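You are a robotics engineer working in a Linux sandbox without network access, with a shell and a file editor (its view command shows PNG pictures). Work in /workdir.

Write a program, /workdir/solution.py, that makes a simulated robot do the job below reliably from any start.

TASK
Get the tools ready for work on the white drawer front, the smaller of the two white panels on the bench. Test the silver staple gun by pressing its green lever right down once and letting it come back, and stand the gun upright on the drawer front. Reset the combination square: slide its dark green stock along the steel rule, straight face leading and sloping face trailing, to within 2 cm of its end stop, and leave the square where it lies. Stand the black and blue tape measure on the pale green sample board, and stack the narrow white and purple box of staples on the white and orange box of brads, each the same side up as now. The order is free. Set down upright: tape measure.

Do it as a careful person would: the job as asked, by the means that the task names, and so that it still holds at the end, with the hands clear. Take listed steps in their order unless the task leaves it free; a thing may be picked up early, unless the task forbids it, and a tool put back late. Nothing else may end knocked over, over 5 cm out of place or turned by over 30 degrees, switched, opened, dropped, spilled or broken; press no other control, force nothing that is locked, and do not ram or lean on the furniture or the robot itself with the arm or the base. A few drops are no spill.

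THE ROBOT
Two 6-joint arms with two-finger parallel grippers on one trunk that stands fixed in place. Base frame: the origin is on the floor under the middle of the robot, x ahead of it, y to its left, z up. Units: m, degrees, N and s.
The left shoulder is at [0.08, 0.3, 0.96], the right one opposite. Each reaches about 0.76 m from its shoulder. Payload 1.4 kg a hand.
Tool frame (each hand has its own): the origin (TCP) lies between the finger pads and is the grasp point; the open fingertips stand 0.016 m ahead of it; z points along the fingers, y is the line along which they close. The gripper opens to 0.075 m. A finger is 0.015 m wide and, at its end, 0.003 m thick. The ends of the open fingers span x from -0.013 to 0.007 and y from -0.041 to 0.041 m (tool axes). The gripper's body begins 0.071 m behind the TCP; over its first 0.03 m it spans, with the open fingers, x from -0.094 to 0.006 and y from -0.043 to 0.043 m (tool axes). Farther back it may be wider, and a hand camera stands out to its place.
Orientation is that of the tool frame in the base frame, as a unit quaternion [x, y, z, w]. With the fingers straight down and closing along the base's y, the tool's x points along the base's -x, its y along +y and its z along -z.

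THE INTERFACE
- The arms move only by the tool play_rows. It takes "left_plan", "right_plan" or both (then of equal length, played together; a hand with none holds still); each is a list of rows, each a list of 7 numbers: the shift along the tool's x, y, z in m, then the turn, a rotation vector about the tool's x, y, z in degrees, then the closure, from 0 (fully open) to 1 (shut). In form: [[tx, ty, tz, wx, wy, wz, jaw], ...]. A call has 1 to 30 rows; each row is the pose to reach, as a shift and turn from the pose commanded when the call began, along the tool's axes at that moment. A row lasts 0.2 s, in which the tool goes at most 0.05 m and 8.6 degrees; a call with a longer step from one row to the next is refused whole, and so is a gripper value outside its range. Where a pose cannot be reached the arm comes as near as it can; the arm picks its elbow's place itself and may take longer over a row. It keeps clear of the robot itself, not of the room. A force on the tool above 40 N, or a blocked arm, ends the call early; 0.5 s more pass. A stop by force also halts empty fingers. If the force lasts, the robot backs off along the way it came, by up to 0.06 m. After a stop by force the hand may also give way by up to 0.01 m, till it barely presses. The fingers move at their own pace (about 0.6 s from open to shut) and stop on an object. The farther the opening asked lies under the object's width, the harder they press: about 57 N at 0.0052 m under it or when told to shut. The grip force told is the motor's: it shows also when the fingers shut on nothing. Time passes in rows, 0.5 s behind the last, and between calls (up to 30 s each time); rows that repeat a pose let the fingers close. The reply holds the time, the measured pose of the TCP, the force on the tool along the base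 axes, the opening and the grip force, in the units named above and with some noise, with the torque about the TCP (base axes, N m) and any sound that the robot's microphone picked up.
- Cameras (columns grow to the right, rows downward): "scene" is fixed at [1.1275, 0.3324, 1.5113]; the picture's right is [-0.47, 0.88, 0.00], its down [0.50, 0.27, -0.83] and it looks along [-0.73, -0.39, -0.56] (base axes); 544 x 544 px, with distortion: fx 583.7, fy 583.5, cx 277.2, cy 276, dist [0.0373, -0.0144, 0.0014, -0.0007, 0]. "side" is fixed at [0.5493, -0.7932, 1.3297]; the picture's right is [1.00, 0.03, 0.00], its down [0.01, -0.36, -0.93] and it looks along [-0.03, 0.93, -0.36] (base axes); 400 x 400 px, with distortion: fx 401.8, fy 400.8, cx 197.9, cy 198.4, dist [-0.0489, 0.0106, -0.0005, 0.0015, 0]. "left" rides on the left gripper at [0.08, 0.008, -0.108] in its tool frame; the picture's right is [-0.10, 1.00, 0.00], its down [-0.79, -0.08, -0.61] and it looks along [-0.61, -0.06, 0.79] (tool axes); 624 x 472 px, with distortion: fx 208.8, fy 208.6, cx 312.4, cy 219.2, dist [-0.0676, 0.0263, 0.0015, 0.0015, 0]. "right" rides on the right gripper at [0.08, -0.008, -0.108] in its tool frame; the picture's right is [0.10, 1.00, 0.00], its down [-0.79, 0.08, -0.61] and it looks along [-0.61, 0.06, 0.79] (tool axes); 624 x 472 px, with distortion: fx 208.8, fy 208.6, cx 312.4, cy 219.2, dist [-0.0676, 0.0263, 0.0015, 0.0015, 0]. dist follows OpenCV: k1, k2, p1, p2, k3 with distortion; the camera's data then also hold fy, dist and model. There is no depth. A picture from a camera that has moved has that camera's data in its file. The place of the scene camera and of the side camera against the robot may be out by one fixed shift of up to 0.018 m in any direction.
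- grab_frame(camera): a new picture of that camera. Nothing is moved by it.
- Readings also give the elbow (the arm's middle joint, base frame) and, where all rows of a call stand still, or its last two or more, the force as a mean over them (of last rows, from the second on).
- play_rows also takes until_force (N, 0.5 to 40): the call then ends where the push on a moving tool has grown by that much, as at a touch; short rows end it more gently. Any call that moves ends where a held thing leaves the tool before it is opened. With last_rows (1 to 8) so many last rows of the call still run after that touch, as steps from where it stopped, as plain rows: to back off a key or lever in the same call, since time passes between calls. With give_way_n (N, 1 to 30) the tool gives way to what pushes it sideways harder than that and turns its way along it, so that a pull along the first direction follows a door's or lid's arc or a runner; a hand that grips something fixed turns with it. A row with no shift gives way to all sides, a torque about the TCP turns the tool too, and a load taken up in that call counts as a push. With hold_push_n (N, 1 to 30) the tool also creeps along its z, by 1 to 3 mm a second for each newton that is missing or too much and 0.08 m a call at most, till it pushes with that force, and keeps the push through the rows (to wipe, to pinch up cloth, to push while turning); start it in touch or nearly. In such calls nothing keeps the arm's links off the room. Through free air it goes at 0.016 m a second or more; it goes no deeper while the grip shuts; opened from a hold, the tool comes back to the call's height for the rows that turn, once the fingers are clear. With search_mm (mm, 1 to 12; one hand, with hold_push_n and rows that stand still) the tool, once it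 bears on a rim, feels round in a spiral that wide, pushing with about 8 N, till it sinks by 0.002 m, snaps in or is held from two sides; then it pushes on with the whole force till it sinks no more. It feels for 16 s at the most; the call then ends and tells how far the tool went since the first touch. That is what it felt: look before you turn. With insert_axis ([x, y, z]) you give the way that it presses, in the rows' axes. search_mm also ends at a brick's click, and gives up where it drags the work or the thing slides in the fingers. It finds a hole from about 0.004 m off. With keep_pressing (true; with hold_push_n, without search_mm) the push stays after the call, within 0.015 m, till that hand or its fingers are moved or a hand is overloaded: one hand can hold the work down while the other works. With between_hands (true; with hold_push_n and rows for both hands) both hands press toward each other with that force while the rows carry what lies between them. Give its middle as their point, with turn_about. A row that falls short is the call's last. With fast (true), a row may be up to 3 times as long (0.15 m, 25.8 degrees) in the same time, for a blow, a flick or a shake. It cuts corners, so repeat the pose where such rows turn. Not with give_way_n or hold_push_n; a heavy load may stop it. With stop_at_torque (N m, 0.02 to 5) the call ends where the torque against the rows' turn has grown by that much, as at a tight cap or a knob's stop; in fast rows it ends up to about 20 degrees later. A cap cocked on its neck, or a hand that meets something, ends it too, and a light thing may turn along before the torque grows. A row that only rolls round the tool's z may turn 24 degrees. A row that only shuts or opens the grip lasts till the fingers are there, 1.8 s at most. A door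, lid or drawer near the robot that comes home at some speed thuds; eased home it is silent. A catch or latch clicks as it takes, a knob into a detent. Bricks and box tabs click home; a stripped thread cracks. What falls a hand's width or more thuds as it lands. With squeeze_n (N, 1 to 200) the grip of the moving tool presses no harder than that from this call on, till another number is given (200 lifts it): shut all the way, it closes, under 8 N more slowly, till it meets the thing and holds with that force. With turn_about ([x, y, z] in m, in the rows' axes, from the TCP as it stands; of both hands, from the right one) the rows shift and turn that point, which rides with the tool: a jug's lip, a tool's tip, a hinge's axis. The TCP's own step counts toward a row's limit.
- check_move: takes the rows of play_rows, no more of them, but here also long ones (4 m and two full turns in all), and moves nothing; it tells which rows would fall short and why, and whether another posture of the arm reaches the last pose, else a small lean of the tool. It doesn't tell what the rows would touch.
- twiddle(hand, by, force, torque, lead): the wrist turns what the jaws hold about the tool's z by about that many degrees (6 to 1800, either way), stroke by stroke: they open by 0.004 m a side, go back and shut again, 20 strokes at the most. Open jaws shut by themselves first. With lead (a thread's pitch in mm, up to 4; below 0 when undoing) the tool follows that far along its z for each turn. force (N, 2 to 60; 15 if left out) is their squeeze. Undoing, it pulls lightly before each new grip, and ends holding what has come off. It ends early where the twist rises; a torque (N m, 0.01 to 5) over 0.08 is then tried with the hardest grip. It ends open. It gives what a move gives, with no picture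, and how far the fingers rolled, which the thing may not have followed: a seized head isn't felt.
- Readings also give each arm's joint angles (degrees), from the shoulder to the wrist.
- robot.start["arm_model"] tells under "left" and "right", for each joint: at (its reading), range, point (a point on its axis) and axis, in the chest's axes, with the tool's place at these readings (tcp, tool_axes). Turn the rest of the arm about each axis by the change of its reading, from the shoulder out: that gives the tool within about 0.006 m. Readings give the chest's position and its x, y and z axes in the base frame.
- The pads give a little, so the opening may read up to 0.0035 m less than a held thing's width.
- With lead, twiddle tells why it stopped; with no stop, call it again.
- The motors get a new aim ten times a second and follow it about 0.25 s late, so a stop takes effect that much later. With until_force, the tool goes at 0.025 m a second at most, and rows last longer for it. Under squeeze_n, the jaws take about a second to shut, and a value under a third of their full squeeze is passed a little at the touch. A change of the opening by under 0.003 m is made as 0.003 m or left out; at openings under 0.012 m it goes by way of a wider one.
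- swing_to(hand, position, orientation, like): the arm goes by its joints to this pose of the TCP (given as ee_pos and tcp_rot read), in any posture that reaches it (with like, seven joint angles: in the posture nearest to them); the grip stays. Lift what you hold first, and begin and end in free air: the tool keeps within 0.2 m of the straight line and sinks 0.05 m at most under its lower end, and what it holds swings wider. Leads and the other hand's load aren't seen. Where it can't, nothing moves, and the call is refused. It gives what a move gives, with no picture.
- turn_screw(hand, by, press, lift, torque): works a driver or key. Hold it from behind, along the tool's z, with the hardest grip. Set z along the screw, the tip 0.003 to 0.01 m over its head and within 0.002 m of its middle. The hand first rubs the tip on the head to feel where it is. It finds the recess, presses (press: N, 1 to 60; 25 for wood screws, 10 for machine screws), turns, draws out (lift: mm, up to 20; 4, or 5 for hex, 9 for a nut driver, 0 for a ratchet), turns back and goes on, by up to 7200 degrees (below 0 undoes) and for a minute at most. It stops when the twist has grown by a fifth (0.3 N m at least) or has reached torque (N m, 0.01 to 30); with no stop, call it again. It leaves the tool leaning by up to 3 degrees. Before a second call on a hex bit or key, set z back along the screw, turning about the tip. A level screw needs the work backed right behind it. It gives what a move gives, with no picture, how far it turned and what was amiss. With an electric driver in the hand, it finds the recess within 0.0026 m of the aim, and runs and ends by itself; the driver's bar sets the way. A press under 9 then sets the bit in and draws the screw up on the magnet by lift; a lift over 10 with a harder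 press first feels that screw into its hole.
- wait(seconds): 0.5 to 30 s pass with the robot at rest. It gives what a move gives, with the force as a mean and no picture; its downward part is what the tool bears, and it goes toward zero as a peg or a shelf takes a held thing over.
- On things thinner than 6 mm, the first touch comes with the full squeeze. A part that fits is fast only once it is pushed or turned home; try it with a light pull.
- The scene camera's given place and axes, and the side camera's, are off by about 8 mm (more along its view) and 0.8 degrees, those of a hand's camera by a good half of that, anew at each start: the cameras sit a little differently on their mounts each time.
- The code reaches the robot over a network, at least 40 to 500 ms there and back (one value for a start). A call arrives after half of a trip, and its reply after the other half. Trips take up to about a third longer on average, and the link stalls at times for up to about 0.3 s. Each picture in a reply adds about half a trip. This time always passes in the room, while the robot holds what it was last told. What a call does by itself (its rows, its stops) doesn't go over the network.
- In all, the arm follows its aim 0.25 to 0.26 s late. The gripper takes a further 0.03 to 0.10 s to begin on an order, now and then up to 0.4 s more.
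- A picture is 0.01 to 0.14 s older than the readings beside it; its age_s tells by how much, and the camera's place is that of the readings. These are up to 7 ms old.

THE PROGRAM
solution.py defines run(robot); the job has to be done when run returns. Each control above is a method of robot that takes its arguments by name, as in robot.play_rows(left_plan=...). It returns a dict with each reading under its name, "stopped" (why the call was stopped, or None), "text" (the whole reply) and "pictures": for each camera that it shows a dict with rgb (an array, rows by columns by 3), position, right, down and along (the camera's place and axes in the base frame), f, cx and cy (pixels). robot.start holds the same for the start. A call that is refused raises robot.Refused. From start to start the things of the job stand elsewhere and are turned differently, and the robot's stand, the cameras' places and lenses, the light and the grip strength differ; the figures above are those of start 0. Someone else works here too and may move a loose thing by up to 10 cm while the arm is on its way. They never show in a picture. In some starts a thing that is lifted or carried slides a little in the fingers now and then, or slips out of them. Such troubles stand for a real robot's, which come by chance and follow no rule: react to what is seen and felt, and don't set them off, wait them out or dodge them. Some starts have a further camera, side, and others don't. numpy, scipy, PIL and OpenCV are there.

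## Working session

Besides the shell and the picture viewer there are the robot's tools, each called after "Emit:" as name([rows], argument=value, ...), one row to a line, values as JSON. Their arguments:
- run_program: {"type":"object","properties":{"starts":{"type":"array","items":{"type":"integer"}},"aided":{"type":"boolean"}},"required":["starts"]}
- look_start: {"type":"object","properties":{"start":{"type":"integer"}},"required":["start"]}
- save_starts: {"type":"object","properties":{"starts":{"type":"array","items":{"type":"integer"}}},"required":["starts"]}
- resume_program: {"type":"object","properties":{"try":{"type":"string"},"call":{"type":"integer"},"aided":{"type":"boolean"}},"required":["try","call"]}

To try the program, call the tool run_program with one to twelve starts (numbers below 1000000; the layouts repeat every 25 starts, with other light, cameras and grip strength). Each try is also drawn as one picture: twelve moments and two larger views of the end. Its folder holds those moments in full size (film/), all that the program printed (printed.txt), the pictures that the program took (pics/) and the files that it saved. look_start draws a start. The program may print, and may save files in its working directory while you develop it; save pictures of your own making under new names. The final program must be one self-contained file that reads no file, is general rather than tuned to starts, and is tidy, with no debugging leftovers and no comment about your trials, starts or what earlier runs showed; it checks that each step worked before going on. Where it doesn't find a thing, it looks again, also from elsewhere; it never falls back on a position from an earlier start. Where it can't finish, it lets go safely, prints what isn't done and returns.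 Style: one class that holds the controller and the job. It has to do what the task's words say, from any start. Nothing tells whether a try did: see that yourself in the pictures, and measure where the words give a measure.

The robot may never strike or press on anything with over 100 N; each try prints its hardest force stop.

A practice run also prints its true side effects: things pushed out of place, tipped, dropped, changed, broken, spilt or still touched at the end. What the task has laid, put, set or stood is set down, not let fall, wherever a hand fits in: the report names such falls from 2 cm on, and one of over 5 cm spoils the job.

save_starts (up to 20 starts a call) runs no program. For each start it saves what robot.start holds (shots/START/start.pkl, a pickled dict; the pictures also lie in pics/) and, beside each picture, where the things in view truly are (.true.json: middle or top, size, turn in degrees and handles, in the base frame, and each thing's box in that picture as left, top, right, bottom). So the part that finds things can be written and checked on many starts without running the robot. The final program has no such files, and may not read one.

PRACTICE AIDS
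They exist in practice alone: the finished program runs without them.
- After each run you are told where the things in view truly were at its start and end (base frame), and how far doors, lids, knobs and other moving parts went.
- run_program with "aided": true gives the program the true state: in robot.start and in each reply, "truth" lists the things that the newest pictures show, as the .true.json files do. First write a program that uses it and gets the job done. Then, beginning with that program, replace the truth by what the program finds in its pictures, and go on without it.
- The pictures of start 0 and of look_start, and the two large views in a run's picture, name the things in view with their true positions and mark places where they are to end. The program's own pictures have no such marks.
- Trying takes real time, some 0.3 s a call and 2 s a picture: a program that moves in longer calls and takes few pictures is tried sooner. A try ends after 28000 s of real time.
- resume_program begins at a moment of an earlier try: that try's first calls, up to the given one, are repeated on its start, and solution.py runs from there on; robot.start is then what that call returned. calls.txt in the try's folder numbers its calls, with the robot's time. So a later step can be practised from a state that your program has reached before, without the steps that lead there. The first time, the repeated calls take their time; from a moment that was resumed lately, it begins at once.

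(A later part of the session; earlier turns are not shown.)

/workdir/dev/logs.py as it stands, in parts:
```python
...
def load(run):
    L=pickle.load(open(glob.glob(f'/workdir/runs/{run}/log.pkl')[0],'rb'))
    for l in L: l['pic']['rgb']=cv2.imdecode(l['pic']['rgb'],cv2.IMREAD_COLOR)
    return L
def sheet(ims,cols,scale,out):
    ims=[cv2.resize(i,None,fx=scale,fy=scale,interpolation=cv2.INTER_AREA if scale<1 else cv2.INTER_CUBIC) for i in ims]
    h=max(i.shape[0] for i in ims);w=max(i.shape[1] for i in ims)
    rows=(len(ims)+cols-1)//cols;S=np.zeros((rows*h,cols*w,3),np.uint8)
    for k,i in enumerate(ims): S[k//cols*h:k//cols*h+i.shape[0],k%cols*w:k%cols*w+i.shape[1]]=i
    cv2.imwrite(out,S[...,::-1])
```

```bash
cd /workdir; cat src/3_job.py; cat src/aided.py
```

```text
    # ---------------------------------------------------------------- taking and setting down

    def bearing(self, hand):
        """Force and torque with which the hand carries what it holds."""
        name, in_hand = self.held[hand]
        tool = self.true_pose(hand)
        middle = apply(tool @ in_hand, [GUN_BALANCE if name == "gun" else 0, 0, 0.03])
        force = WEIGHT[name] * Z
        return np.r_[force, np.cross(middle - tool[:3, 3], force)]

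    def approach(self, hand, name, grasp, opening, distances):
        """Brings the open fingers to a grasp, given in the thing's frame, looking on the way."""
        planned = self.things[name]
        self.opening[hand] = opening
        for index, distance in enumerate(distances):
            pose = self.things[name] @ grasp @ shift(-distance * Z)
            if index:
                self.glide(hand, pose)
            else:
                self.travel(hand, self.joints_for(hand, pose))
            self.inspect(hand, name)
        self.glide(hand, self.things[name] @ grasp, 0.04)
        self.settle(hand)
        self.inspect(hand, name)

    def take(self, hand, name):
        if abs(self.grip(hand, 0) - THICKNESS[name]) > 0.006:
            raise RuntimeError(f"the fingers didn't close on the {name}")
        in_hand = np.linalg.inv(self.true_pose(hand)) @ self.things.pop(name)
        if name != "gun":  # the pads draw a light thing to their middle and square it up
            across = in_hand[:3, 1]
            in_hand = turn(np.degrees(np.cross(across, np.sign(across[1]) * Y))) @ in_hand
            in_hand[1, 3] = 0
        self.held[hand] = name, in_hand

    def carry(self, hand, poses, speed=0.06, **options):
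        """Takes the held thing through poses of its own."""
        self.glide(hand, np.array(poses) @ np.linalg.inv(self.held[hand][1]), speed, **options)

    def set_down(self, hand, place, opening, back):
        name, in_hand = self.held[hand]
        self.carry(hand, [shift(0.004 * Z) @ place], 0.03)
        self.note("low", hand, name)
        self.carry(hand, [shift(-0.002 * Z) @ place], 0.02, push=np.zeros(6))
        self.note("down", hand, name)
        self.things[name], self.held[hand] = place, None
        self.grip(hand, opening)
        self.glide(hand, place @ np.linalg.inv(in_hand) @ shift(-back * Z), 0.05)
        self.note("left", hand, name)
        self.inspect(hand, name)

    def plan_transfer(self, name, places, costs):
        """Cheapest way to take a thing to one of the places: cost, hand, grasp, opening, place."""
        start = self.things[name]
        lift = shift((max(places[0, 2, 3] - start[2, 3], 0) + 0.015) * Z)
        options = []
        for hand, side, tilt, (height, opening, awkward) in product(
                SIDE, (1, -1), np.arange(-52.5, 53, 7.5), GRIPS[name]):
            pointing = apply(turn(Y, tilt), -Z)
            middle = height + FINGERTIP * (1 if name == "tape" else -pointing[2])
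            grasp = tool_pose(middle * Z, pointing, side * Y) @ shift(0.002 * X)
            (pick,), (lean,) = self.reach(hand, start @ grasp, 2)
            if lean > 10 or self.room(pick) < 2:
                continue
            ends = self.inverse(hand, shift([[[0, 0, 0]], [[0, 0, 0.015]]]) @ places @ grasp)
            room = self.room(ends).min(0)
            cost = (costs + awkward + abs(tilt) / 45 + lean / 4 + np.maximum(10 - room, 0) / 5
                    + max(8 - self.room(pick), 0) / 10 + np.abs(ends[0, :, 4]) / 90
                    + np.abs(wrap(heading(places) - heading(start))) / 120
                    + np.abs(ends[0, :, 5] - pick[5]) / 240)
            cost[room < 1] = np.inf
            options += [(cost[i], hand, grasp, opening, places[i], np.array([pick, ends[0, i]]))
                        for i in np.argsort(cost)[:3] if room[i] > 1]
        best = (np.inf,)
        for cost, hand, grasp, opening, place, ends in sorted(options, key=lambda option: option[0]):
            if cost > best[0]:
                break
            level = shift((start[2, 3] - place[2, 3]) * Z) @ place
            way, leans = self.reach(hand, lift @ blend(start, level, np.linspace(0, 1, 8)) @ grasp)
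            if np.abs(np.diff(way, axis=0)).max() > 50 or self.room(way).min() < 0 or leans.max() > 20:
                continue
            gap = self.clearance(hand, np.vstack([ends, way]), opening,
                                 (name, "bench", "board", "brads", "rule")).min()
            low = self.clearance(hand, ends, opening, (name,)).min()
            cost += leans.max() / 20 + max(0.015 - gap, 0) / 0.004 + max(0.003 - low, 0) / 0.001
            if gap > 0.002 and cost < best[0]:
                best = cost, hand, grasp, opening, place
        return best

    def relay_places(self, name, target):
        """Free places on the bench between a thing and where it has to go, with their costs."""
        start, brads = self.things[name], self.things["brads"]
        places = np.array([shift([brads[0, 3] + x, y, BENCH]) @ turn(Z, angle)
                           for x in (0, 0.015) for angle in range(0, 360, 30)
                           for y in np.linspace(start[1, 3], target[1, 3], 12)])
        ends = np.linspace(-0.035, 0.035, 5)[:, None] * X + 0.01 * Z
        free = self.gap_to_things(apply(places, ends), 0.02, (name, "bench")) > 0.02
        costs = 20 * np.abs(places[:, 1, 3] - target[1, 3]) + np.abs(wrap(heading(places) - 90, 180)) / 45
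        return places[free], costs[free]

    def move_thing(self, name, support, spots, costs):
        """Puts a thing on one of the spots of its support, by way of the bench if it is too far."""
        places = self.things[support] @ spots
        plan = self.plan_transfer(name, places, costs)
        if plan[0] > 4.5:
            relay = self.plan_transfer(name, *self.relay_places(name, places[0]))
            if relay[0] < plan[0] + 3:
                self.transfer(name, None, *relay)
                plan = self.plan_transfer(name, self.things[support] @ spots, costs)
        if plan[0] == np.inf:
            raise RuntimeError(f"there is no way to move the {name}")
        self.transfer(name, support, *plan)

    def transfer(self, name, support, cost, hand, grasp, opening, place):
        print(name, hand, round(cost, 1), "tilt", np.degrees(np.arcsin(grasp[0, 2])).round(), opening, grasp[2, 3].round(3),
              "turn", wrap(heading(place) - heading(self.things[name])).round(), "" if support else place[:2, 3])
        spot = np.linalg.inv(self.things[support]) @ place if support else None
        self.approach(hand, name, grasp, opening, (0.065, 0.035) if name == "tape" else (0.06, 0.03))
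        start = self.things[name]
        lift = max(place[2, 3] - start[2, 3], 0) + 0.015
        self.take(hand, name)
        self.note("taken", hand, name)
        self.carry(hand, [shift(0.004 * Z) @ start], push=self.bearing(hand))
        self.carry(hand, [shift(lift * Z) @ start], 0.05)
        self.note("lifted", hand, name)
        self.inspect(hand, name)
        if support:
            place = self.things[support] @ spot
        self.carry(hand, [shift((start[2, 3] + lift - place[2, 3]) * Z) @ place], 0.08)
        self.settle(hand)
        self.note("over", hand, name)
        if support:
            self.inspect(hand, support)
            place = self.things[support] @ spot
        self.set_down(hand, place, opening, 0.06)
        self.travel(hand, PARKED)

    # ---------------------------------------------------------------- the job

    def test_gun(self):
        """Pinches the end of the lever, so the gun can't tip, and presses until it fires."""
        hand, reach = "right", 0.120
        gun = self.things["gun"]
        end = np.array([LEVER_PIVOT + reach, 0, LEVER_HEIGHT])
        for lean in range(0, 40):
            pointing = apply(turn(X, lean), -Z)
            grasp = tool_pose(end - 0.009 * pointing / -pointing[2], pointing, Y)
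            if self.room(self.inverse(hand, shift(0.006 * Z) @ gun @ grasp)) > 1:
                break
        self.approach(hand, "gun", grasp, 0.06, (0.05, 0.02))
        width = self.grip(hand, 0)
        self.note("pinch %d" % lean, hand, "gun")
        if abs(width - 0.0225) > 0.005:
            raise RuntimeError("the fingers didn't close on the lever")
        gun, start = self.things["gun"], self.true_pose(hand)
        self.goal[hand] = self.read_joints(hand)
        axis, forward = gun[:3, 1], -gun[:3, 0]

        def pressed(drop):
            angle = min(drop / 0.052, 1) * LEVER_TRAVEL
            inward = reach * (1 - np.cos(np.radians(angle)))
            return self.displace(start, np.r_[inward * forward - drop * Z, 1.1 * angle * axis])

        last = 4
        for force in (8, 12, 16, 19, 21.5, 23.5, 25, 26, 27, 28, 29):
            drop = np.clip(start[2, 3] - self.true_pose(hand)[2, 3] + 0.002 * (force - last), 0, 0.06)
            last = force
            push = np.r_[force * (0.3 * min(drop / 0.052, 1) * forward - Z),
                         0.45 * min(force / 12, 1) * axis]
            self.glide(hand, pressed(drop), 0.04, push=push)
            strain = np.abs(self.inverse(hand, self.aim[hand]) - self.read_joints(hand)).max()
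            if force > 23:
                self.note("press %.1f drop %.1f" % (force, 1000 * (start[2, 3] - self.true_pose(hand)[2, 3])), hand, "gun")
            if strain > 9.0:
                break
        self.glide(hand, [pressed(drop / 2), start], 0.04, push=np.zeros(6))
        self.grip(hand, 0.06)
        self.glide(hand, start @ shift(-0.04 * Z))
        self.note("tested", hand, "gun")
        self.inspect(hand, "gun")

    def stand_gun(self):
        """Takes the gun by its lever with a level hand and stands it in the drawer front's panel."""
        hand, opening = "right", 0.036
        gun, front = self.things["gun"], self.things["front"]
        options = []
        for along in (-0.005, 0.002, 0.009, 0.016):
            for slant in range(-5, 21, 5):
                pointing = apply(turn(Z, slant), Y)
                grasp = tool_pose([GUN_BALANCE + along, 0, LEVER_HEIGHT] + 0.018 * pointing, pointing, Z)
                way = self.inverse(hand, gun @ grasp @ shift(-np.linspace(0, 0.06, 4)[:, None] * Z))
                gap = self.clearance(hand, way, opening).min()
                aside = self.clearance(hand, way, opening, ("gun",)).min()
                cost = 1000 * (max(0.010 - gap, 0) + max(0.018 - aside, 0) / 2) + abs(slant - 5) / 5 + 200 * abs(along)
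                options.append((cost, gap, aside, along, slant, grasp))
        _, gap, aside, along, slant, grasp = min(options, key=lambda option: option[0])
        if front[1, 0] > 0:
            front = front @ turn(Z, 180)
        place = front @ shift([0.05, -0.004, RECESS_FLOOR])
        self.approach(hand, "gun", grasp, opening, (0.06,))
        start = self.things["gun"]
        self.take(hand, "gun")
        self.note("taken", hand, "gun")
        self.snap(hand, "stand_gun:held")
        tool, load = np.linalg.inv(self.held[hand][1]), self.bearing(hand)
        aims = []
        for pose, push, count in ((shift(0.002 * Z) @ start, load, 4), (shift(0.021 * Z) @ start, load, 3),
                                  (shift(0.021 * Z) @ place, load, 12), (shift(0.001 * Z) @ place, load, 5),
                                  (shift(-0.002 * Z) @ place, np.zeros(6), 5)):
            aims += self.aims_along(hand, self.line(hand, pose @ tool), 0, push, count)
        self.send(hand, aims + aims[-1:])
        self.note("down", hand, "gun")
        self.snap(hand, "stand_gun:down")
        self.things["gun"], self.held[hand] = place, None
        self.grip(hand, opening)
        self.glide(hand, place @ tool @ shift(-0.06 * Z), 0.05)
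        self.note("left", hand, "gun")
        self.inspect(hand, "gun")
        self.travel(hand, PARKED)

    def stand_tape(self):
        spots = np.array([shift([x, y, 0.012]) @ turn(Z, angle) for x in (0, -0.04, 0.04)
                          for y in (0, -0.015, 0.015) for angle in range(0, 360, 15)])
        self.move_thing("tape", "board", spots, 10 * np.hypot(spots[:, 0, 3], 2 * spots[:, 1, 3]))

    def stack_boxes(self):
        spots = shift(0.030 * Z) @ turn(Z, np.arange(0, 360, 15))
        self.move_thing("staples", "brads", spots, np.abs(wrap(heading(spots), 180)) / 45)

    def reset_square(self):
        """Pins the rule with the right hand and draws the stock along with a finger of the left."""
        rule, stock = self.things["rule"], self.things["stock"]
        tip = shift([-0.003, 0, -FINGERTIP])
        for lean in range(10, 60):
            pin = rule @ tool_pose([0.13, 0, 0.003], [-0.45, np.tan(np.radians(lean)), -1], -X) @ tip
            if self.room(self.inverse("right", shift(0.02 * Z) @ pin)) > 5:
                break
        self.opening["right"] = 0
        self.travel("right", self.joints_for("right", shift(0.04 * Z) @ pin))
        self.inspect("right", "rule")
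        self.glide("right", shift(0.008 * Z) @ pin)
        self.settle("right")
        self.inspect("right", "rule")
        for lean2 in range(10, 60):
            hook = stock @ turn(Y, 10) @ tool_pose([0, 0, 0], np.tan(np.radians(lean2)) * Y - Z, -X)
            hook[:3, 3] = apply(stock, [0.040, 0, 0.003])
            hook = hook @ shift([-0.003, WIDEST / 2, -FINGERTIP])
            if self.room(self.inverse("left", shift(0.02 * Z) @ hook)) > 5:
                break
        self.opening["left"] = WIDEST
        self.travel("left", self.joints_for("left", shift(0.04 * Z) @ hook))
        self.inspect("left", "stock")
        self.glide("right", pin, push=np.r_[-8 * Z, 0, 0, 0])
        self.note("pinned", "right", "rule")
        self.glide("left", shift(0.008 * Z) @ hook)
        self.settle("left")
        self.inspect("left", "stock")
        self.glide("left", hook, push=np.r_[-1.5 * Z, 0, 0, 0])
        self.note("hooked", "left", "stock")
        along, weight = -rule[:3, 0], np.r_[-1.5 * Z, 0, 0, 0]
        way = 0.08 + (np.linalg.inv(rule) @ stock)[0, 3] - 0.008 + 0.016
        self.glide("left", shift(0.016 * along) @ hook, push=weight + np.r_[4 * along, 0, 0, 0])
        self.note("touched", "left", "stock")
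        self.glide("left", shift(way * along) @ hook, 0.03)
        self.note("slid", "left", "stock")
        self.inspect("left", "stock")
        self.glide("left", shift((way - 0.012) * along) @ hook, push=np.zeros(6))
        self.glide("left", shift(0.04 * Z + (way - 0.015) * along) @ hook)
        self.glide("right", pin, push=np.zeros(6))
        self.glide("right", shift(0.04 * Z) @ pin)
        self.note("done", "right", "rule")
        for hand in SIDE:
            self.inspect(hand, "stock")
        for hand in SIDE:
            self.travel(hand, PARKED)


import pickle, traceback
np.set_printoptions(precision=4, suppress=True, linewidth=200)
NAMES = {"staple gun": "gun", "painted sample board": "board", "drawer front": "front", "combination square": "rule",
         "tape measure": "tape", "staple box": "staples", "brad box": "brads"}
NOTES = []
KNOWN = ("clock", "left", "right", "chest", "heard")
class Aided(BenchJob):
    def send(self, hand, aims, **options):
        try:
            super().send(hand, aims, **options)
        finally:
            odd = [l for l in self.reading["text"].splitlines() if not l.startswith(KNOWN)]
            if odd or self.sounds: NOTES.append(f"TEXT {self.reading['clock']} {odd} {self.sounds}")

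    log = []
    T = {}
    def absorb(self, truth):
        for t in truth or []:
            if t["name"] in NAMES and t["name"] in self.T and NAMES[t["name"]] in self.things:
                d = np.array(t["centre"]) - self.T[t["name"]]["centre"]
                if np.abs(d).max() > 0.015: NOTES.append(f"JUMP {self.reading['clock']} {getattr(self, 'stage', '')} {t['name']} {d} {t['yaw'] - self.T[t['name']]['yaw']} tilt {t['tilt']} R {self.reading['right_ee_pos']} L {self.reading['left_ee_pos']}")
            self.T[t["name"]] = t
        held = [h[0] for h in self.held.values() if h]
        for k, n in NAMES.items():
            if k in self.T and n not in held:
                t = self.T[k]
                self.things[n] = shift([*t["centre"][:2], t["foot_top_z"][0]]) @ turn(Z, t["yaw"])
        if "square stock" in self.T and "rule" in self.things:
            self.things["stock"] = self.things["rule"] @ shift((self.T["square stock"]["now"] - 0.08) * X)
    def snap(self, cam, tag):
        r = self.robot.grab_frame(camera=cam)
        self.absorb(r.get("truth"))
        self.log.append(dict(tag=tag, cam=cam, pic=r["pictures"][cam], truth=dict(self.T), held=dict(self.held),
                             read={k: v for k, v in self.reading.items() if k not in ("pictures", "truth", "arm_model")}))
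    def inspect(self, hand, name):
        self.snap(hand, self.stage + ":" + name)
    def note(self, what, hand, name):
        self.absorb(self.reading.get("truth"))
        key = {v: k for k, v in NAMES.items()}.get(name, "square stock")
        t = self.T[key]
        q = self.read_joints(hand); d = q - self.inverse(hand, self.aim[hand])
        e = (self.read_pose(hand)[:3, 3] - self.forward(hand, self.goal[hand])[:3, 3]) * 1000
        extra = self.T["staple gun lever"]["now"] if name == "gun" else self.T["combination square"]["centre"] if name == "stock" else ""
        NOTES.append(f"  {what:10s} err {e.round(1)} dq {(q - self.goal[hand]).round(1)} defl {d.round(1)} Fz {self.reading[hand + '_wrist_force'][2]} w {self.reading[hand + '_width']} {t['centre']} {t.get('yaw', t.get('now'))} {t.get('tilt', '')} {extra} {self.sounds}")
    def run(self):
        self.absorb(self.robot.start["truth"])
        for hand in SIDE:
            self.glide(hand, shift([-0.02, 0, 0.12]) @ self.read_pose(hand), 0.15)
            self.drive(hand, PARKED)
        for hand in SIDE:
            for k, q in enumerate(([22, 25, 54, 84, 0, 0], [15, 8, 58, 84, 0, 0], [30, 30, 38, 84, 0, 0])):
                self.drive(hand, np.array(q) * [-SIDE[hand], 1, 1, 1, 1, 1]); self.snap(hand, f"survey{k}")
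            self.drive(hand, PARKED)
        self.snap("scene", "scene")
        for step in STEPS:
            self.stage = step; NOTES.append(step)
            try:
                getattr(self, step)()
            except RuntimeError as e:
                print("FAILED", step, e); NOTES.append(f"FAILED {e}")
                for hand in SIDE: self.snap(hand, "failed")
                try:
                    self.robot.wait(seconds=1); self.snap("scene", "failed"); self.note("failed", "right", "gun")
                    for hand in SIDE:
                        self.held[hand] = None; self.push[hand] = np.zeros(6); self.grip(hand, WIDEST)
                        self.glide(hand, shift(0.03 * Z) @ self.true_pose(hand) @ shift(-0.04 * Z)); self.snap("scene", "failed"); self.travel(hand, PARKED)
                except RuntimeError as e:
                    print("no recovery", e); break
        self.snap("scene", "end")
        for l in self.log: l["pic"] = dict(l["pic"], rgb=cv2.imencode(".png", l["pic"]["rgb"])[1])
        open("notes.txt", "w").write("\n".join(NOTES))
        pickle.dump(self.log, open("log.pkl", "wb"))
STEPS = ["test_gun", "stand_gun", "stand_tape", "stack_boxes", "reset_square"]
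def run(robot):
    Aided(robot).run()
```

```bash
cd /workdir; cat dev/rep.py; cat dev/t_survey.py; cat dev/logs.py; cat dev/fake.py; cat dev/summ.py; ls runs/016_start1; cat runs/016_start1/notes.txt
```

```text
import os
os.environ['OMP_NUM_THREADS']=os.environ['OPENBLAS_NUM_THREADS']='1'
"""replay logged pictures through the perception"""
import sys,time,numpy as np,cv2,pickle
sys.path.insert(0,'/workdir/dev')
from logs import *
ns={};exec(''.join(open(f'/workdir/src/{f}.py').read() for f in('0_head','1_move','2_see')),ns)
globals().update({k:v for k,v in ns.items() if not k.startswith('__')})
np.set_printoptions(precision=1,suppress=True,linewidth=220)
NAMES={"staple gun":"gun","painted sample board":"board","drawer front":"front","combination square":"rule","tape measure":"tape","staple box":"staples","brad box":"brads"}
def things_of(T):
    th={}
    for k,n in NAMES.items():
        if k in T: t=T[k];th[n]=shift([*t['centre'][:2],t['foot_top_z'][0]])@turn(Z,t['yaw'])
    if 'rule' in th and 'square stock' in T: th['stock']=th['rule']@shift((T['square stock']['now']-.08)*X)
    return th
class R:
    def grab_frame(s,camera): return dict(pictures={camera:s.l['pic']})
class J(BenchJob):
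    verbose=False
    def trace_note(s,views,thing,score,pose):
        tr=s.tr.get(thing)
        if s.verbose: print('      search',thing,len(views),'%.2f'%score,None if pose is None or tr is None else ((pose-tr)[:3,3]*1000,round(wrap(heading(pose)-heading(tr)))))
    watch=()
    def cand_note(s,n,pose,score):
        if n in s.watch: print('         cand',n,((pose-s.tr[n])[:3,3]*1000).round(),round(wrap(heading(pose)-heading(s.tr[n]))),'%.2f'%score)
    def view(s,l):
        s.robot.l=l;s.reading=l['read'];v=s.picture(l['cam']);v['l']=l;return v
def job(L):
    r=R();ll=[next(l for l in L if l['cam']==c) for c in('left','right','scene')]
    rd=dict(ll[0]['read']);rd.update({k:v for k,v in ll[1]['read'].items() if k.startswith('right')});rd['pictures']={l['cam']:l['pic'] for l in ll};r.start=rd
    j=J(r);j.forget();j.tr=things_of(L[6]['truth']);return j
def errors(j):
    """errors after the best rigid 2-D alignment"""
    ns=[n for n in j.things if n in j.tr and n not in j.lost];a=np.array([j.things[n][:2,3] for n in ns]);b=np.array([j.tr[n][:2,3] for n in ns])
    yaw=np.median([wrap(heading(j.things[n])-heading(j.tr[n]),180) for n in ns]);Rm=turn(Z,-yaw)[:2,:2];d=(a-a.mean(0))@Rm.T+a.mean(0)-b;m=np.median(d,0)
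    return f'all {m*1000} {yaw:.1f} | '+' '.join(f"{n[:3]} {1000*np.linalg.norm(e-m):.1f}/{1000*(j.things[n][2,3]-j.tr[n][2,3]):.0f}/{wrap(heading(j.things[n])-heading(j.tr[n])-yaw,180 if n in('front','board','rule','tape') else 360):.1f}" for n,e in zip(ns,d))+f' lost {j.lost or ""}'
def fmt(j,V): return ' '.join(f'{k[:3]} {v:.2f}' for k,v in ((k,j.agreement(V,k,p)) for k,p in j.things.items()) if v is not None)
def draw(j,v,sc=2,box=None):
    im=cv2.resize(v['rgb'],None,fx=sc,fy=sc,interpolation=cv2.INTER_CUBIC)
    for n,o in j.in_view(v).items():
        off,cl=j.edge_offsets(o,3)
        for u,r,c in zip(o['pixels'],off,cl): cv2.circle(im,tuple(np.round((u+.5)*sc-.5).astype(int)),1,(0,0,255) if c>.5 and abs(r)<1.5 else (255,0,0),-1)
    return im if box is None else im[box[1]*sc:box[3]*sc,box[0]*sc:box[2]*sc]
from rep import *
import glob
def survey(L,verbose=False):
    j=job(L);j.verbose=verbose;V=[j.view(l) for l in L[:7]]
    for h in SIDE: j.calibrate_mount(h,[v for v in V if v['camera']==h])
    V=[V[i] for i in(4,3,5,1,0,2,6)]
    for v in V[:6]: j.see(v,LANDMARKS)
    j.forget()
    for v in V: j.see(v)
    for rnd in range(2):
        j.take_stock(V)
        if verbose: print('  ',fmt(j,V));print('    ',errors(j))
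    return j,V
RUNS=sorted(r.split('/')[-2] for r in glob.glob('../runs/01[56]*/log.pkl'))
if __name__=='__main__':
  runs=sys.argv[1:] or RUNS
  for run in runs:
    t=time.time();j,V=survey(load(run),len(runs)==1);print(run[-7:],errors(j),'%.0fs'%(time.time()-t),fmt(j,V[6:]),'min %.2f'%min(j.agreement(V,k,p) or 0 for k,p in j.things.items()))
    if len(runs)==1: sheet([draw(j,v,2,(110,0,510,240)) for v in V],2,1,'/workdir/view/a.png')
import pickle,cv2,numpy as np,glob
def load(run):
    L=pickle.load(open(glob.glob(f'/workdir/runs/{run}/log.pkl')[0],'rb'))
    for l in L: l['pic']['rgb']=cv2.imdecode(l['pic']['rgb'],cv2.IMREAD_COLOR)
    return L
def sheet(ims,cols,scale,out):
    ims=[cv2.resize(i,None,fx=scale,fy=scale,interpolation=cv2.INTER_AREA if scale<1 else cv2.INTER_CUBIC) for i in ims]
    h=max(i.shape[0] for i in ims);w=max(i.shape[1] for i in ims)
    rows=(len(ims)+cols-1)//cols;S=np.zeros((rows*h,cols*w,3),np.uint8)
    for k,i in enumerate(ims): S[k//cols*h:k//cols*h+i.shape[0],k%cols*w:k%cols*w+i.shape[1]]=i
    cv2.imwrite(out,S[...,::-1])
"""kinematic stand-in robot for dry runs"""
import sys,pickle,importlib.util,numpy as np,time
sys.path.insert(0,'/workdir/dev')
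from summ import truth
from scipy.spatial.transform import Rotation as Ro
sp=importlib.util.spec_from_file_location('sol','/workdir/solution.py');S=importlib.util.module_from_spec(sp);sp.loader.exec_module(S)
class Fake:
    class Refused(Exception):pass
    def __init__(s,n):
        s.start=pickle.load(open(f'/workdir/shots/{n}/start.pkl','rb'));s.start['truth']=list(truth(n).values());s.s=dict(s.start);s.rows=0
    def play_rows(s,**k):
        for h in('left','right'):
            if h+'_plan' in k:
                r=k[h+'_plan'][-1];R=Ro.from_quat(s.s[h+'_tcp_rot']);s.rows+=len(k[h+'_plan'])
                s.s[h+'_ee_pos']=list(s.s[h+'_ee_pos']+R.apply(r[:3]));s.s[h+'_tcp_rot']=(R*Ro.from_rotvec(r[3:6],degrees=True)).as_quat()
                s.s[h+'_width']=0.075*(1-r[6]) if r[6]<1 else s.w
        s.s.update(stopped=None,text='heard: thud',truth=None);return dict(s.s)
    def wait(s,seconds):pass
    def grab_frame(s,camera): return dict(pictures=s.start['pictures'])
if __name__=='__main__':
  S.Aided.note=lambda *a:None;S.Aided.settle=lambda *a:None;S.pickle=type('P',(),{'dump':lambda *a:None});S.open=lambda *a:open('/dev/null','w')
  for n in map(int,sys.argv[1:]):
    f=Fake(n);S.Aided.log=[];S.Aided.T={}
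    class A(S.Aided):
        def absorb(s,t):
            if t:S.Aided.absorb(s,t)
        def grip(s,h,o):
            f.w={'test_gun':.022,'stand_gun':.01,'stand_tape':.033,'stack_boxes':.04}[s.stage];return S.Aided.grip(s,h,o)
    t=time.time();print('== start',n);A(f).run();print('rows',f.rows,'cpu',round(time.time()-t,1))
import pickle, json, glob, numpy as np
def truth(s):
    T={}
    for f in glob.glob(f'/workdir/shots/{s}/pics/*.true.json'):
        for t in json.load(open(f))['things']:
            T.setdefault(t['name'],t)
    return T
if __name__=='__main__':
  for s in range(40):
    d=pickle.load(open(f'/workdir/shots/{s}/start.pkl','rb'))
    T=truth(s)
    print('==',s, list(d['pictures']), 'L',d['left_ee_pos'],'chest',d['chest position'], 'scene',d['pictures']['scene']['position'], d['pictures']['scene']['f'], d['pictures']['scene']['rgb'].shape)
    for n in ['staple gun','staple gun lever','drawer front','tape measure','painted sample board','combination square','square stock','staple box','brad box']:
        t=T.get(n)
        if t is None: print('  missing',n); continue
        print('  ',n,t['centre'],t.get('size',''),t.get('yaw',''),t.get('foot_top_z',''),t.get('axis',''),t.get('now',''),t.get('shut_open',''), t.get('handles',''), t.get('pivot',''))
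    print('   others',[ (n,T[n]['centre']) for n in T if n not in ['staple gun','staple gun lever','drawer front','tape measure','painted sample board','combination square','square stock','staple box','brad box']])
calls.txt
film
film.png
log.pkl
notes.txt
pics
printed.txt
solution.py
test_gun
  pinch 9    err [-0.7  0.4 -0.1] dq [ 0.1 -0.1  0.2 -0.1 -0.1 -0.3] defl [ 0.1  0.1  0.1  0.1 -0.  -0.3] Fz 0.6 w 0.0224 [0.53, -0.15, 0.942] -90.0 0 -0.0 
  press 23.5 drop 35.4 err [-4.9  1.1 -0.6] dq [-0.2 -0.3  0.8  0.5  1.  -0.4] defl [-1.6 -6.9 -4.7 -4.   4.9  0.3] Fz 20.7 w 0.0224 [0.53, -0.149, 0.942] -91.0 0 14.1 
  press 25.0 drop 38.3 err [-5.4  1.6  0.1] dq [-0.  -0.5  1.   0.4  0.7 -0.2] defl [-1.7 -7.7 -4.8 -4.3  5.1  0.6] Fz 22.1 w 0.0224 [0.53, -0.148, 0.942] -91.0 0 15.3 
  press 26.0 drop 40.0 err [-5.2  2.1  0.3] dq [-0.  -0.4  0.7  0.6  0.9 -0.3] defl [-1.9 -7.8 -5.3 -4.4  5.7  0.6] Fz 24.6 w 0.0224 [0.53, -0.148, 0.942] -91.0 0 16.1 
  press 27.0 drop 44.5 err [-5.3  2.4 -2.5] dq [-0.  -0.1  0.9  0.5  0.9 -0.2] defl [-2.  -7.9 -5.3 -4.7  6.   0.7] Fz 24.2 w 0.0224 [0.53, -0.148, 0.942] -91.0 0 16.8 
TEXT 61.6 [] heard: thud
  press 28.0 drop 48.9 err [-5.6  2.5 -2.4] dq [ 0.2 -0.1  0.7  0.7  0.4 -0. ] defl [-2.2 -8.6 -5.7 -4.6  6.   0.9] Fz 26.1 w 0.0224 [0.53, -0.147, 0.942] -91.0 0 18.0 heard: thud
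  press 29.0 drop 49.7 err [-5.6  2.3  1.2] dq [ 0.1 -0.3  0.2  1.2  0.5 -0.3] defl [-2.6 -9.5 -6.4 -4.3  6.7  0.7] Fz 28.9 w 0.0224 [0.53, -0.147, 0.942] -91.0 0 18.0 
  tested     err [ 0.5  0.2 -1.1] dq [-0.   0.1  0.1 -0.1  0.1  0. ] defl [ 0.1  1.  -0.5  0.4 -0.2 -0.1] Fz 2.9 w 0.0601 [0.53, -0.146, 0.942] -91.0 0 -0.0 
stand_gun
  taken      err [ 0.2 -0.1 -2.5] dq [-0.1  0.1 -0.   0.2  0.2 -1.2] defl [ 0.1 -0.3  0.2  0.2 -0.  -1. ] Fz 1.8 w 0.0083 [0.531, -0.146, 0.942] -91.0 0 -0.0 
  down       err [-1.   0.8  3.4] dq [ 0.1 -0.5  0.2  0.2 -0.2 -0.2] defl [-0.  -1.  -0.4  0.8  0.   0. ] Fz 2.1 w 0.0083 [0.712, -0.089, 0.941] -92.0 0 -0.0 
  left       err [-1.   0.2 -2.8] dq [ 0.  -0.1  0.3  0.4  0.  -0.2] defl [-0.1  0.8 -0.3  1.   0.3  0. ] Fz -2.4 w 0.0363 [0.712, -0.089, 0.941] -92.0 0 -0.0 
stand_tape
  taken      err [-0.   0.2 -2. ] dq [ 0.   0.2  0.2 -0.2 -0.  -0.1] defl [-0.1 -0.2 -0.4  0.3  0.2 -0.3] Fz 0.3 w 0.0317 [0.429, -0.09, 0.913] -91.0 0  
  lifted     err [-0.2  0.6 -2.1] dq [ 0.2  0.3 -0.  -0.  -0.2 -0.1] defl [ 0.   1.8  0.8  0.3 -0.2 -0.3] Fz -5.0 w 0.0317 [0.429, -0.089, 0.937] -91.0 0  
  over       err [ 0.1 -0.5  0.9] dq [ 0.1 -0.2  0.1 -0.  -0.4 -0. ] defl [ 0.2  0.2  0.8  0.2 -0.6 -0.2] Fz -5.6 w 0.0317 [0.529, -0.182, 0.942] -105.0 1  
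  low        err [ 0.2 -0.8  1.1] dq [-0.   0.2 -0.6  0.5 -0.2  0. ] defl [ 0.1  1.9 -0.7  1.4 -0.5 -0.2] Fz -1.6 w 0.0317 [0.529, -0.182, 0.93] -106.0 0  
  down       err [-0.6 -0.6  1.6] dq [ 0.  -0.5  0.4 -0.2 -0.3  0.3] defl [ 0.2  0.4 -0.2  0.3 -0.2  0.1] Fz -0.5 w 0.0317 [0.529, -0.183, 0.926] -106.0 1  
  left       err [-0.7  0.6 -0.2] dq [ 0.2 -0.3  0.5 -0.3 -0.3  0.4] defl [ 0.3  0.6  0.7 -0.4 -0.5  0.6] Fz -0.8 w 0.07 [0.529, -0.183, 0.925] -106.0 1  
stack_boxes
  taken      err [-0.9  0.3 -2.2] dq [ 0.1  0.4 -0.3  0.2  0.1 -0. ] defl [-0.1 -0.  -0.9  0.8  0.3 -0.2] Fz 0.0 w 0.0396 [0.442, 0.035, 0.893] -72.0 0  
  lifted     err [1.2 2.7 4.8] dq [-0.   0.5 -1.8  0.6  0.6 -0.1] defl [ 0.1  2.4 -1.8  1.7 -0.7 -0.1] Fz -3.1 w 0.0396 [0.443, 0.04, 0.942] -72.0 3  
  over       err [-0.1  0.   1.9] dq [-0.1 -0.2 -0.2  0.2  0.1 -0.3] defl [ 0.1  0.5  0.1  0.4 -0.5 -0.1] Fz -2.0 w 0.0396 [0.43, -0.209, 0.941] -90.0 1  
  low        err [0.2 0.  1.2] dq [-0.  -0.2 -0.  -0.   0.1 -0.3] defl [ 0.1 -0.2 -0.3  0.5 -0.6 -0. ] Fz -0.2 w 0.0396 [0.431, -0.209, 0.929] -90.0 1  
  down       err [-1.4 -1.6  0.1] dq [-0.1  0.1 -0.2  0.6 -0.4 -0.2] defl [ 0.1 -0.7 -1.   1.   0.1  0. ] Fz 4.8 w 0.0396 [0.429, -0.21, 0.922] -91.0 0  
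  left       err [-1.6 -0.8 -5.2] dq [ 0.   0.   1.  -0.6 -0.3 -0. ] defl [ 0.3  0.2  1.2 -0.8  0.1  0.4] Fz -2.6 w 0.0696 [0.429, -0.21, 0.922] -91.0 0  
reset_square
  pinned     err [-2.  -2.3  0.3] dq [ 0.  -0.4  0.4  0.4 -0.6 -0.2] defl [ 0.1 -2.4 -1.3 -0.9  2.2  0.6] Fz 9.0 w 0.0 [0.52, 0.08, 0.881] -90.0 0  
  hooked     err [-1.2 -0.9  8.2] dq [-0.1 -0.9 -0.2  0.6 -0.2 -0.2] defl [ 0.  -0.8 -1.   0.6  0.1  0.1] Fz 5.6 w 0.0749 [0.559, 0.091, 0.888] 0.08  [0.52, 0.08, 0.881] 
  touched    err [ 0.1 -9.2  7. ] dq [-0.6 -0.7 -0.3 -0.5 -1.  -0.4] defl [-2.  -0.7 -1.3 -3.1 -3.8 -1.5] Fz 4.4 w 0.0749 [0.559, 0.092, 0.888] 0.0797  [0.52, 0.081, 0.881] 
  slid       err [ 5.4 -7.9  8.8] dq [-0.2 -0.8 -0.5 -1.1 -1.1 -0.6] defl [-1.7 -0.7 -1.5 -3.  -4.1 -1.7] Fz 4.9 w 0.0749 [0.56, 0.163, 0.888] 0.0101  [0.521, 0.083, 0.881] 
  done       err [-0.6 -0.1  3.3] dq [-0.  -0.5  0.3 -0.   0.1 -0.1] defl [ 0.  -0.9  1.1 -0.5 -0.1 -0. ] Fz -2.1 w 0.0 [0.521, 0.083, 0.881] -90.0 0  
```

View /workdir/start0/pics/000_scene.png

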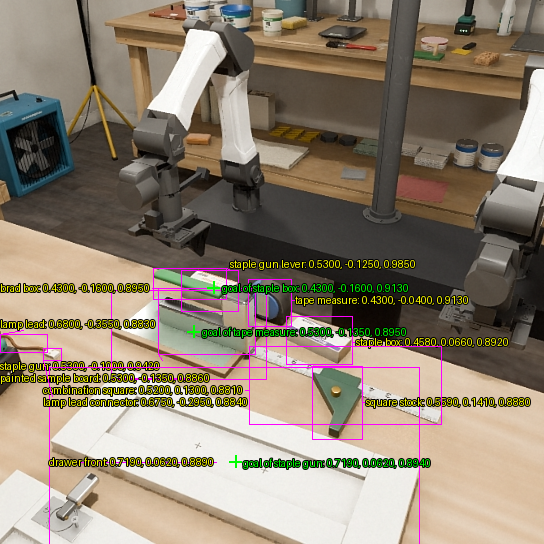

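```bash
cd /workdir/dev; cat > t_sheet.py <<'E'
from logs import *
import sys
L=load(sys.argv[1]);a,b=int(sys.argv[2]),int(sys.argv[3])
ims=[]
for i,l in list(enumerate(L))[a:b]:
    im=l['pic']['rgb'].copy();cv2.putText(im,f"{i} {l['tag']} {l['cam']}",(5,460),0,0.8,(255,0,0),2);ims.append(im)
sheet(ims,4,0.62,'/workdir/view/a.png')
print([(i,l['tag'],l['cam']) for i,l in enumerate(L)])
E
python3 t_sheet.py 016_start1 7 23
```

```text
[(0, 'survey0', 'left'), (1, 'survey1', 'left'), (2, 'survey2', 'left'), (3, 'survey0', 'right'), (4, 'survey1', 'right'), (5, 'survey2', 'right'), (6, 'scene', 'scene'), (7, 'test_gun:gun', 'right'), (8, 'test_gun:gun', 'right'), (9, 'test_gun:gun', 'right'), (10, 'test_gun:gun', 'right'), (11, 'stand_gun:gun', 'right'), (12, 'stand_gun:gun', 'right'), (13, 'stand_gun:held', 'right'), (14, 'stand_gun:down', 'right'), (15, 'stand_gun:gun', 'right'), (16, 'stand_tape:tape', 'right'), (17, 'stand_tape:tape', 'right'), (18, 'stand_tape:tape', 'right'), (19, 'stand_tape:tape', 'right'), (20, 'stand_tape:board', 'right'), (21, 'stand_tape:tape', 'right'), (22, 'stack_boxes:staples', 'right'), (23, 'stack_boxes:staples', 'right'), (24, 'stack_boxes:staples', 'right'), (25, 'stack_boxes:staples', 'right'), (26, 'stack_boxes:brads', 'right'), (27, 'stack_boxes:staples', 'right'), (28, 'reset_square:rule', 'right'), (29, 'reset_square:rule', 'right'), (30, 'reset_square:stock', 'left'), (31, 'reset_square:stock', 'left'), (32, 'reset_square:stock', 'left'), (33, 'reset_square:stock', 'left'), (34, 'reset_square:stock', 'right'), (35, 'end', 'scene')]
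```

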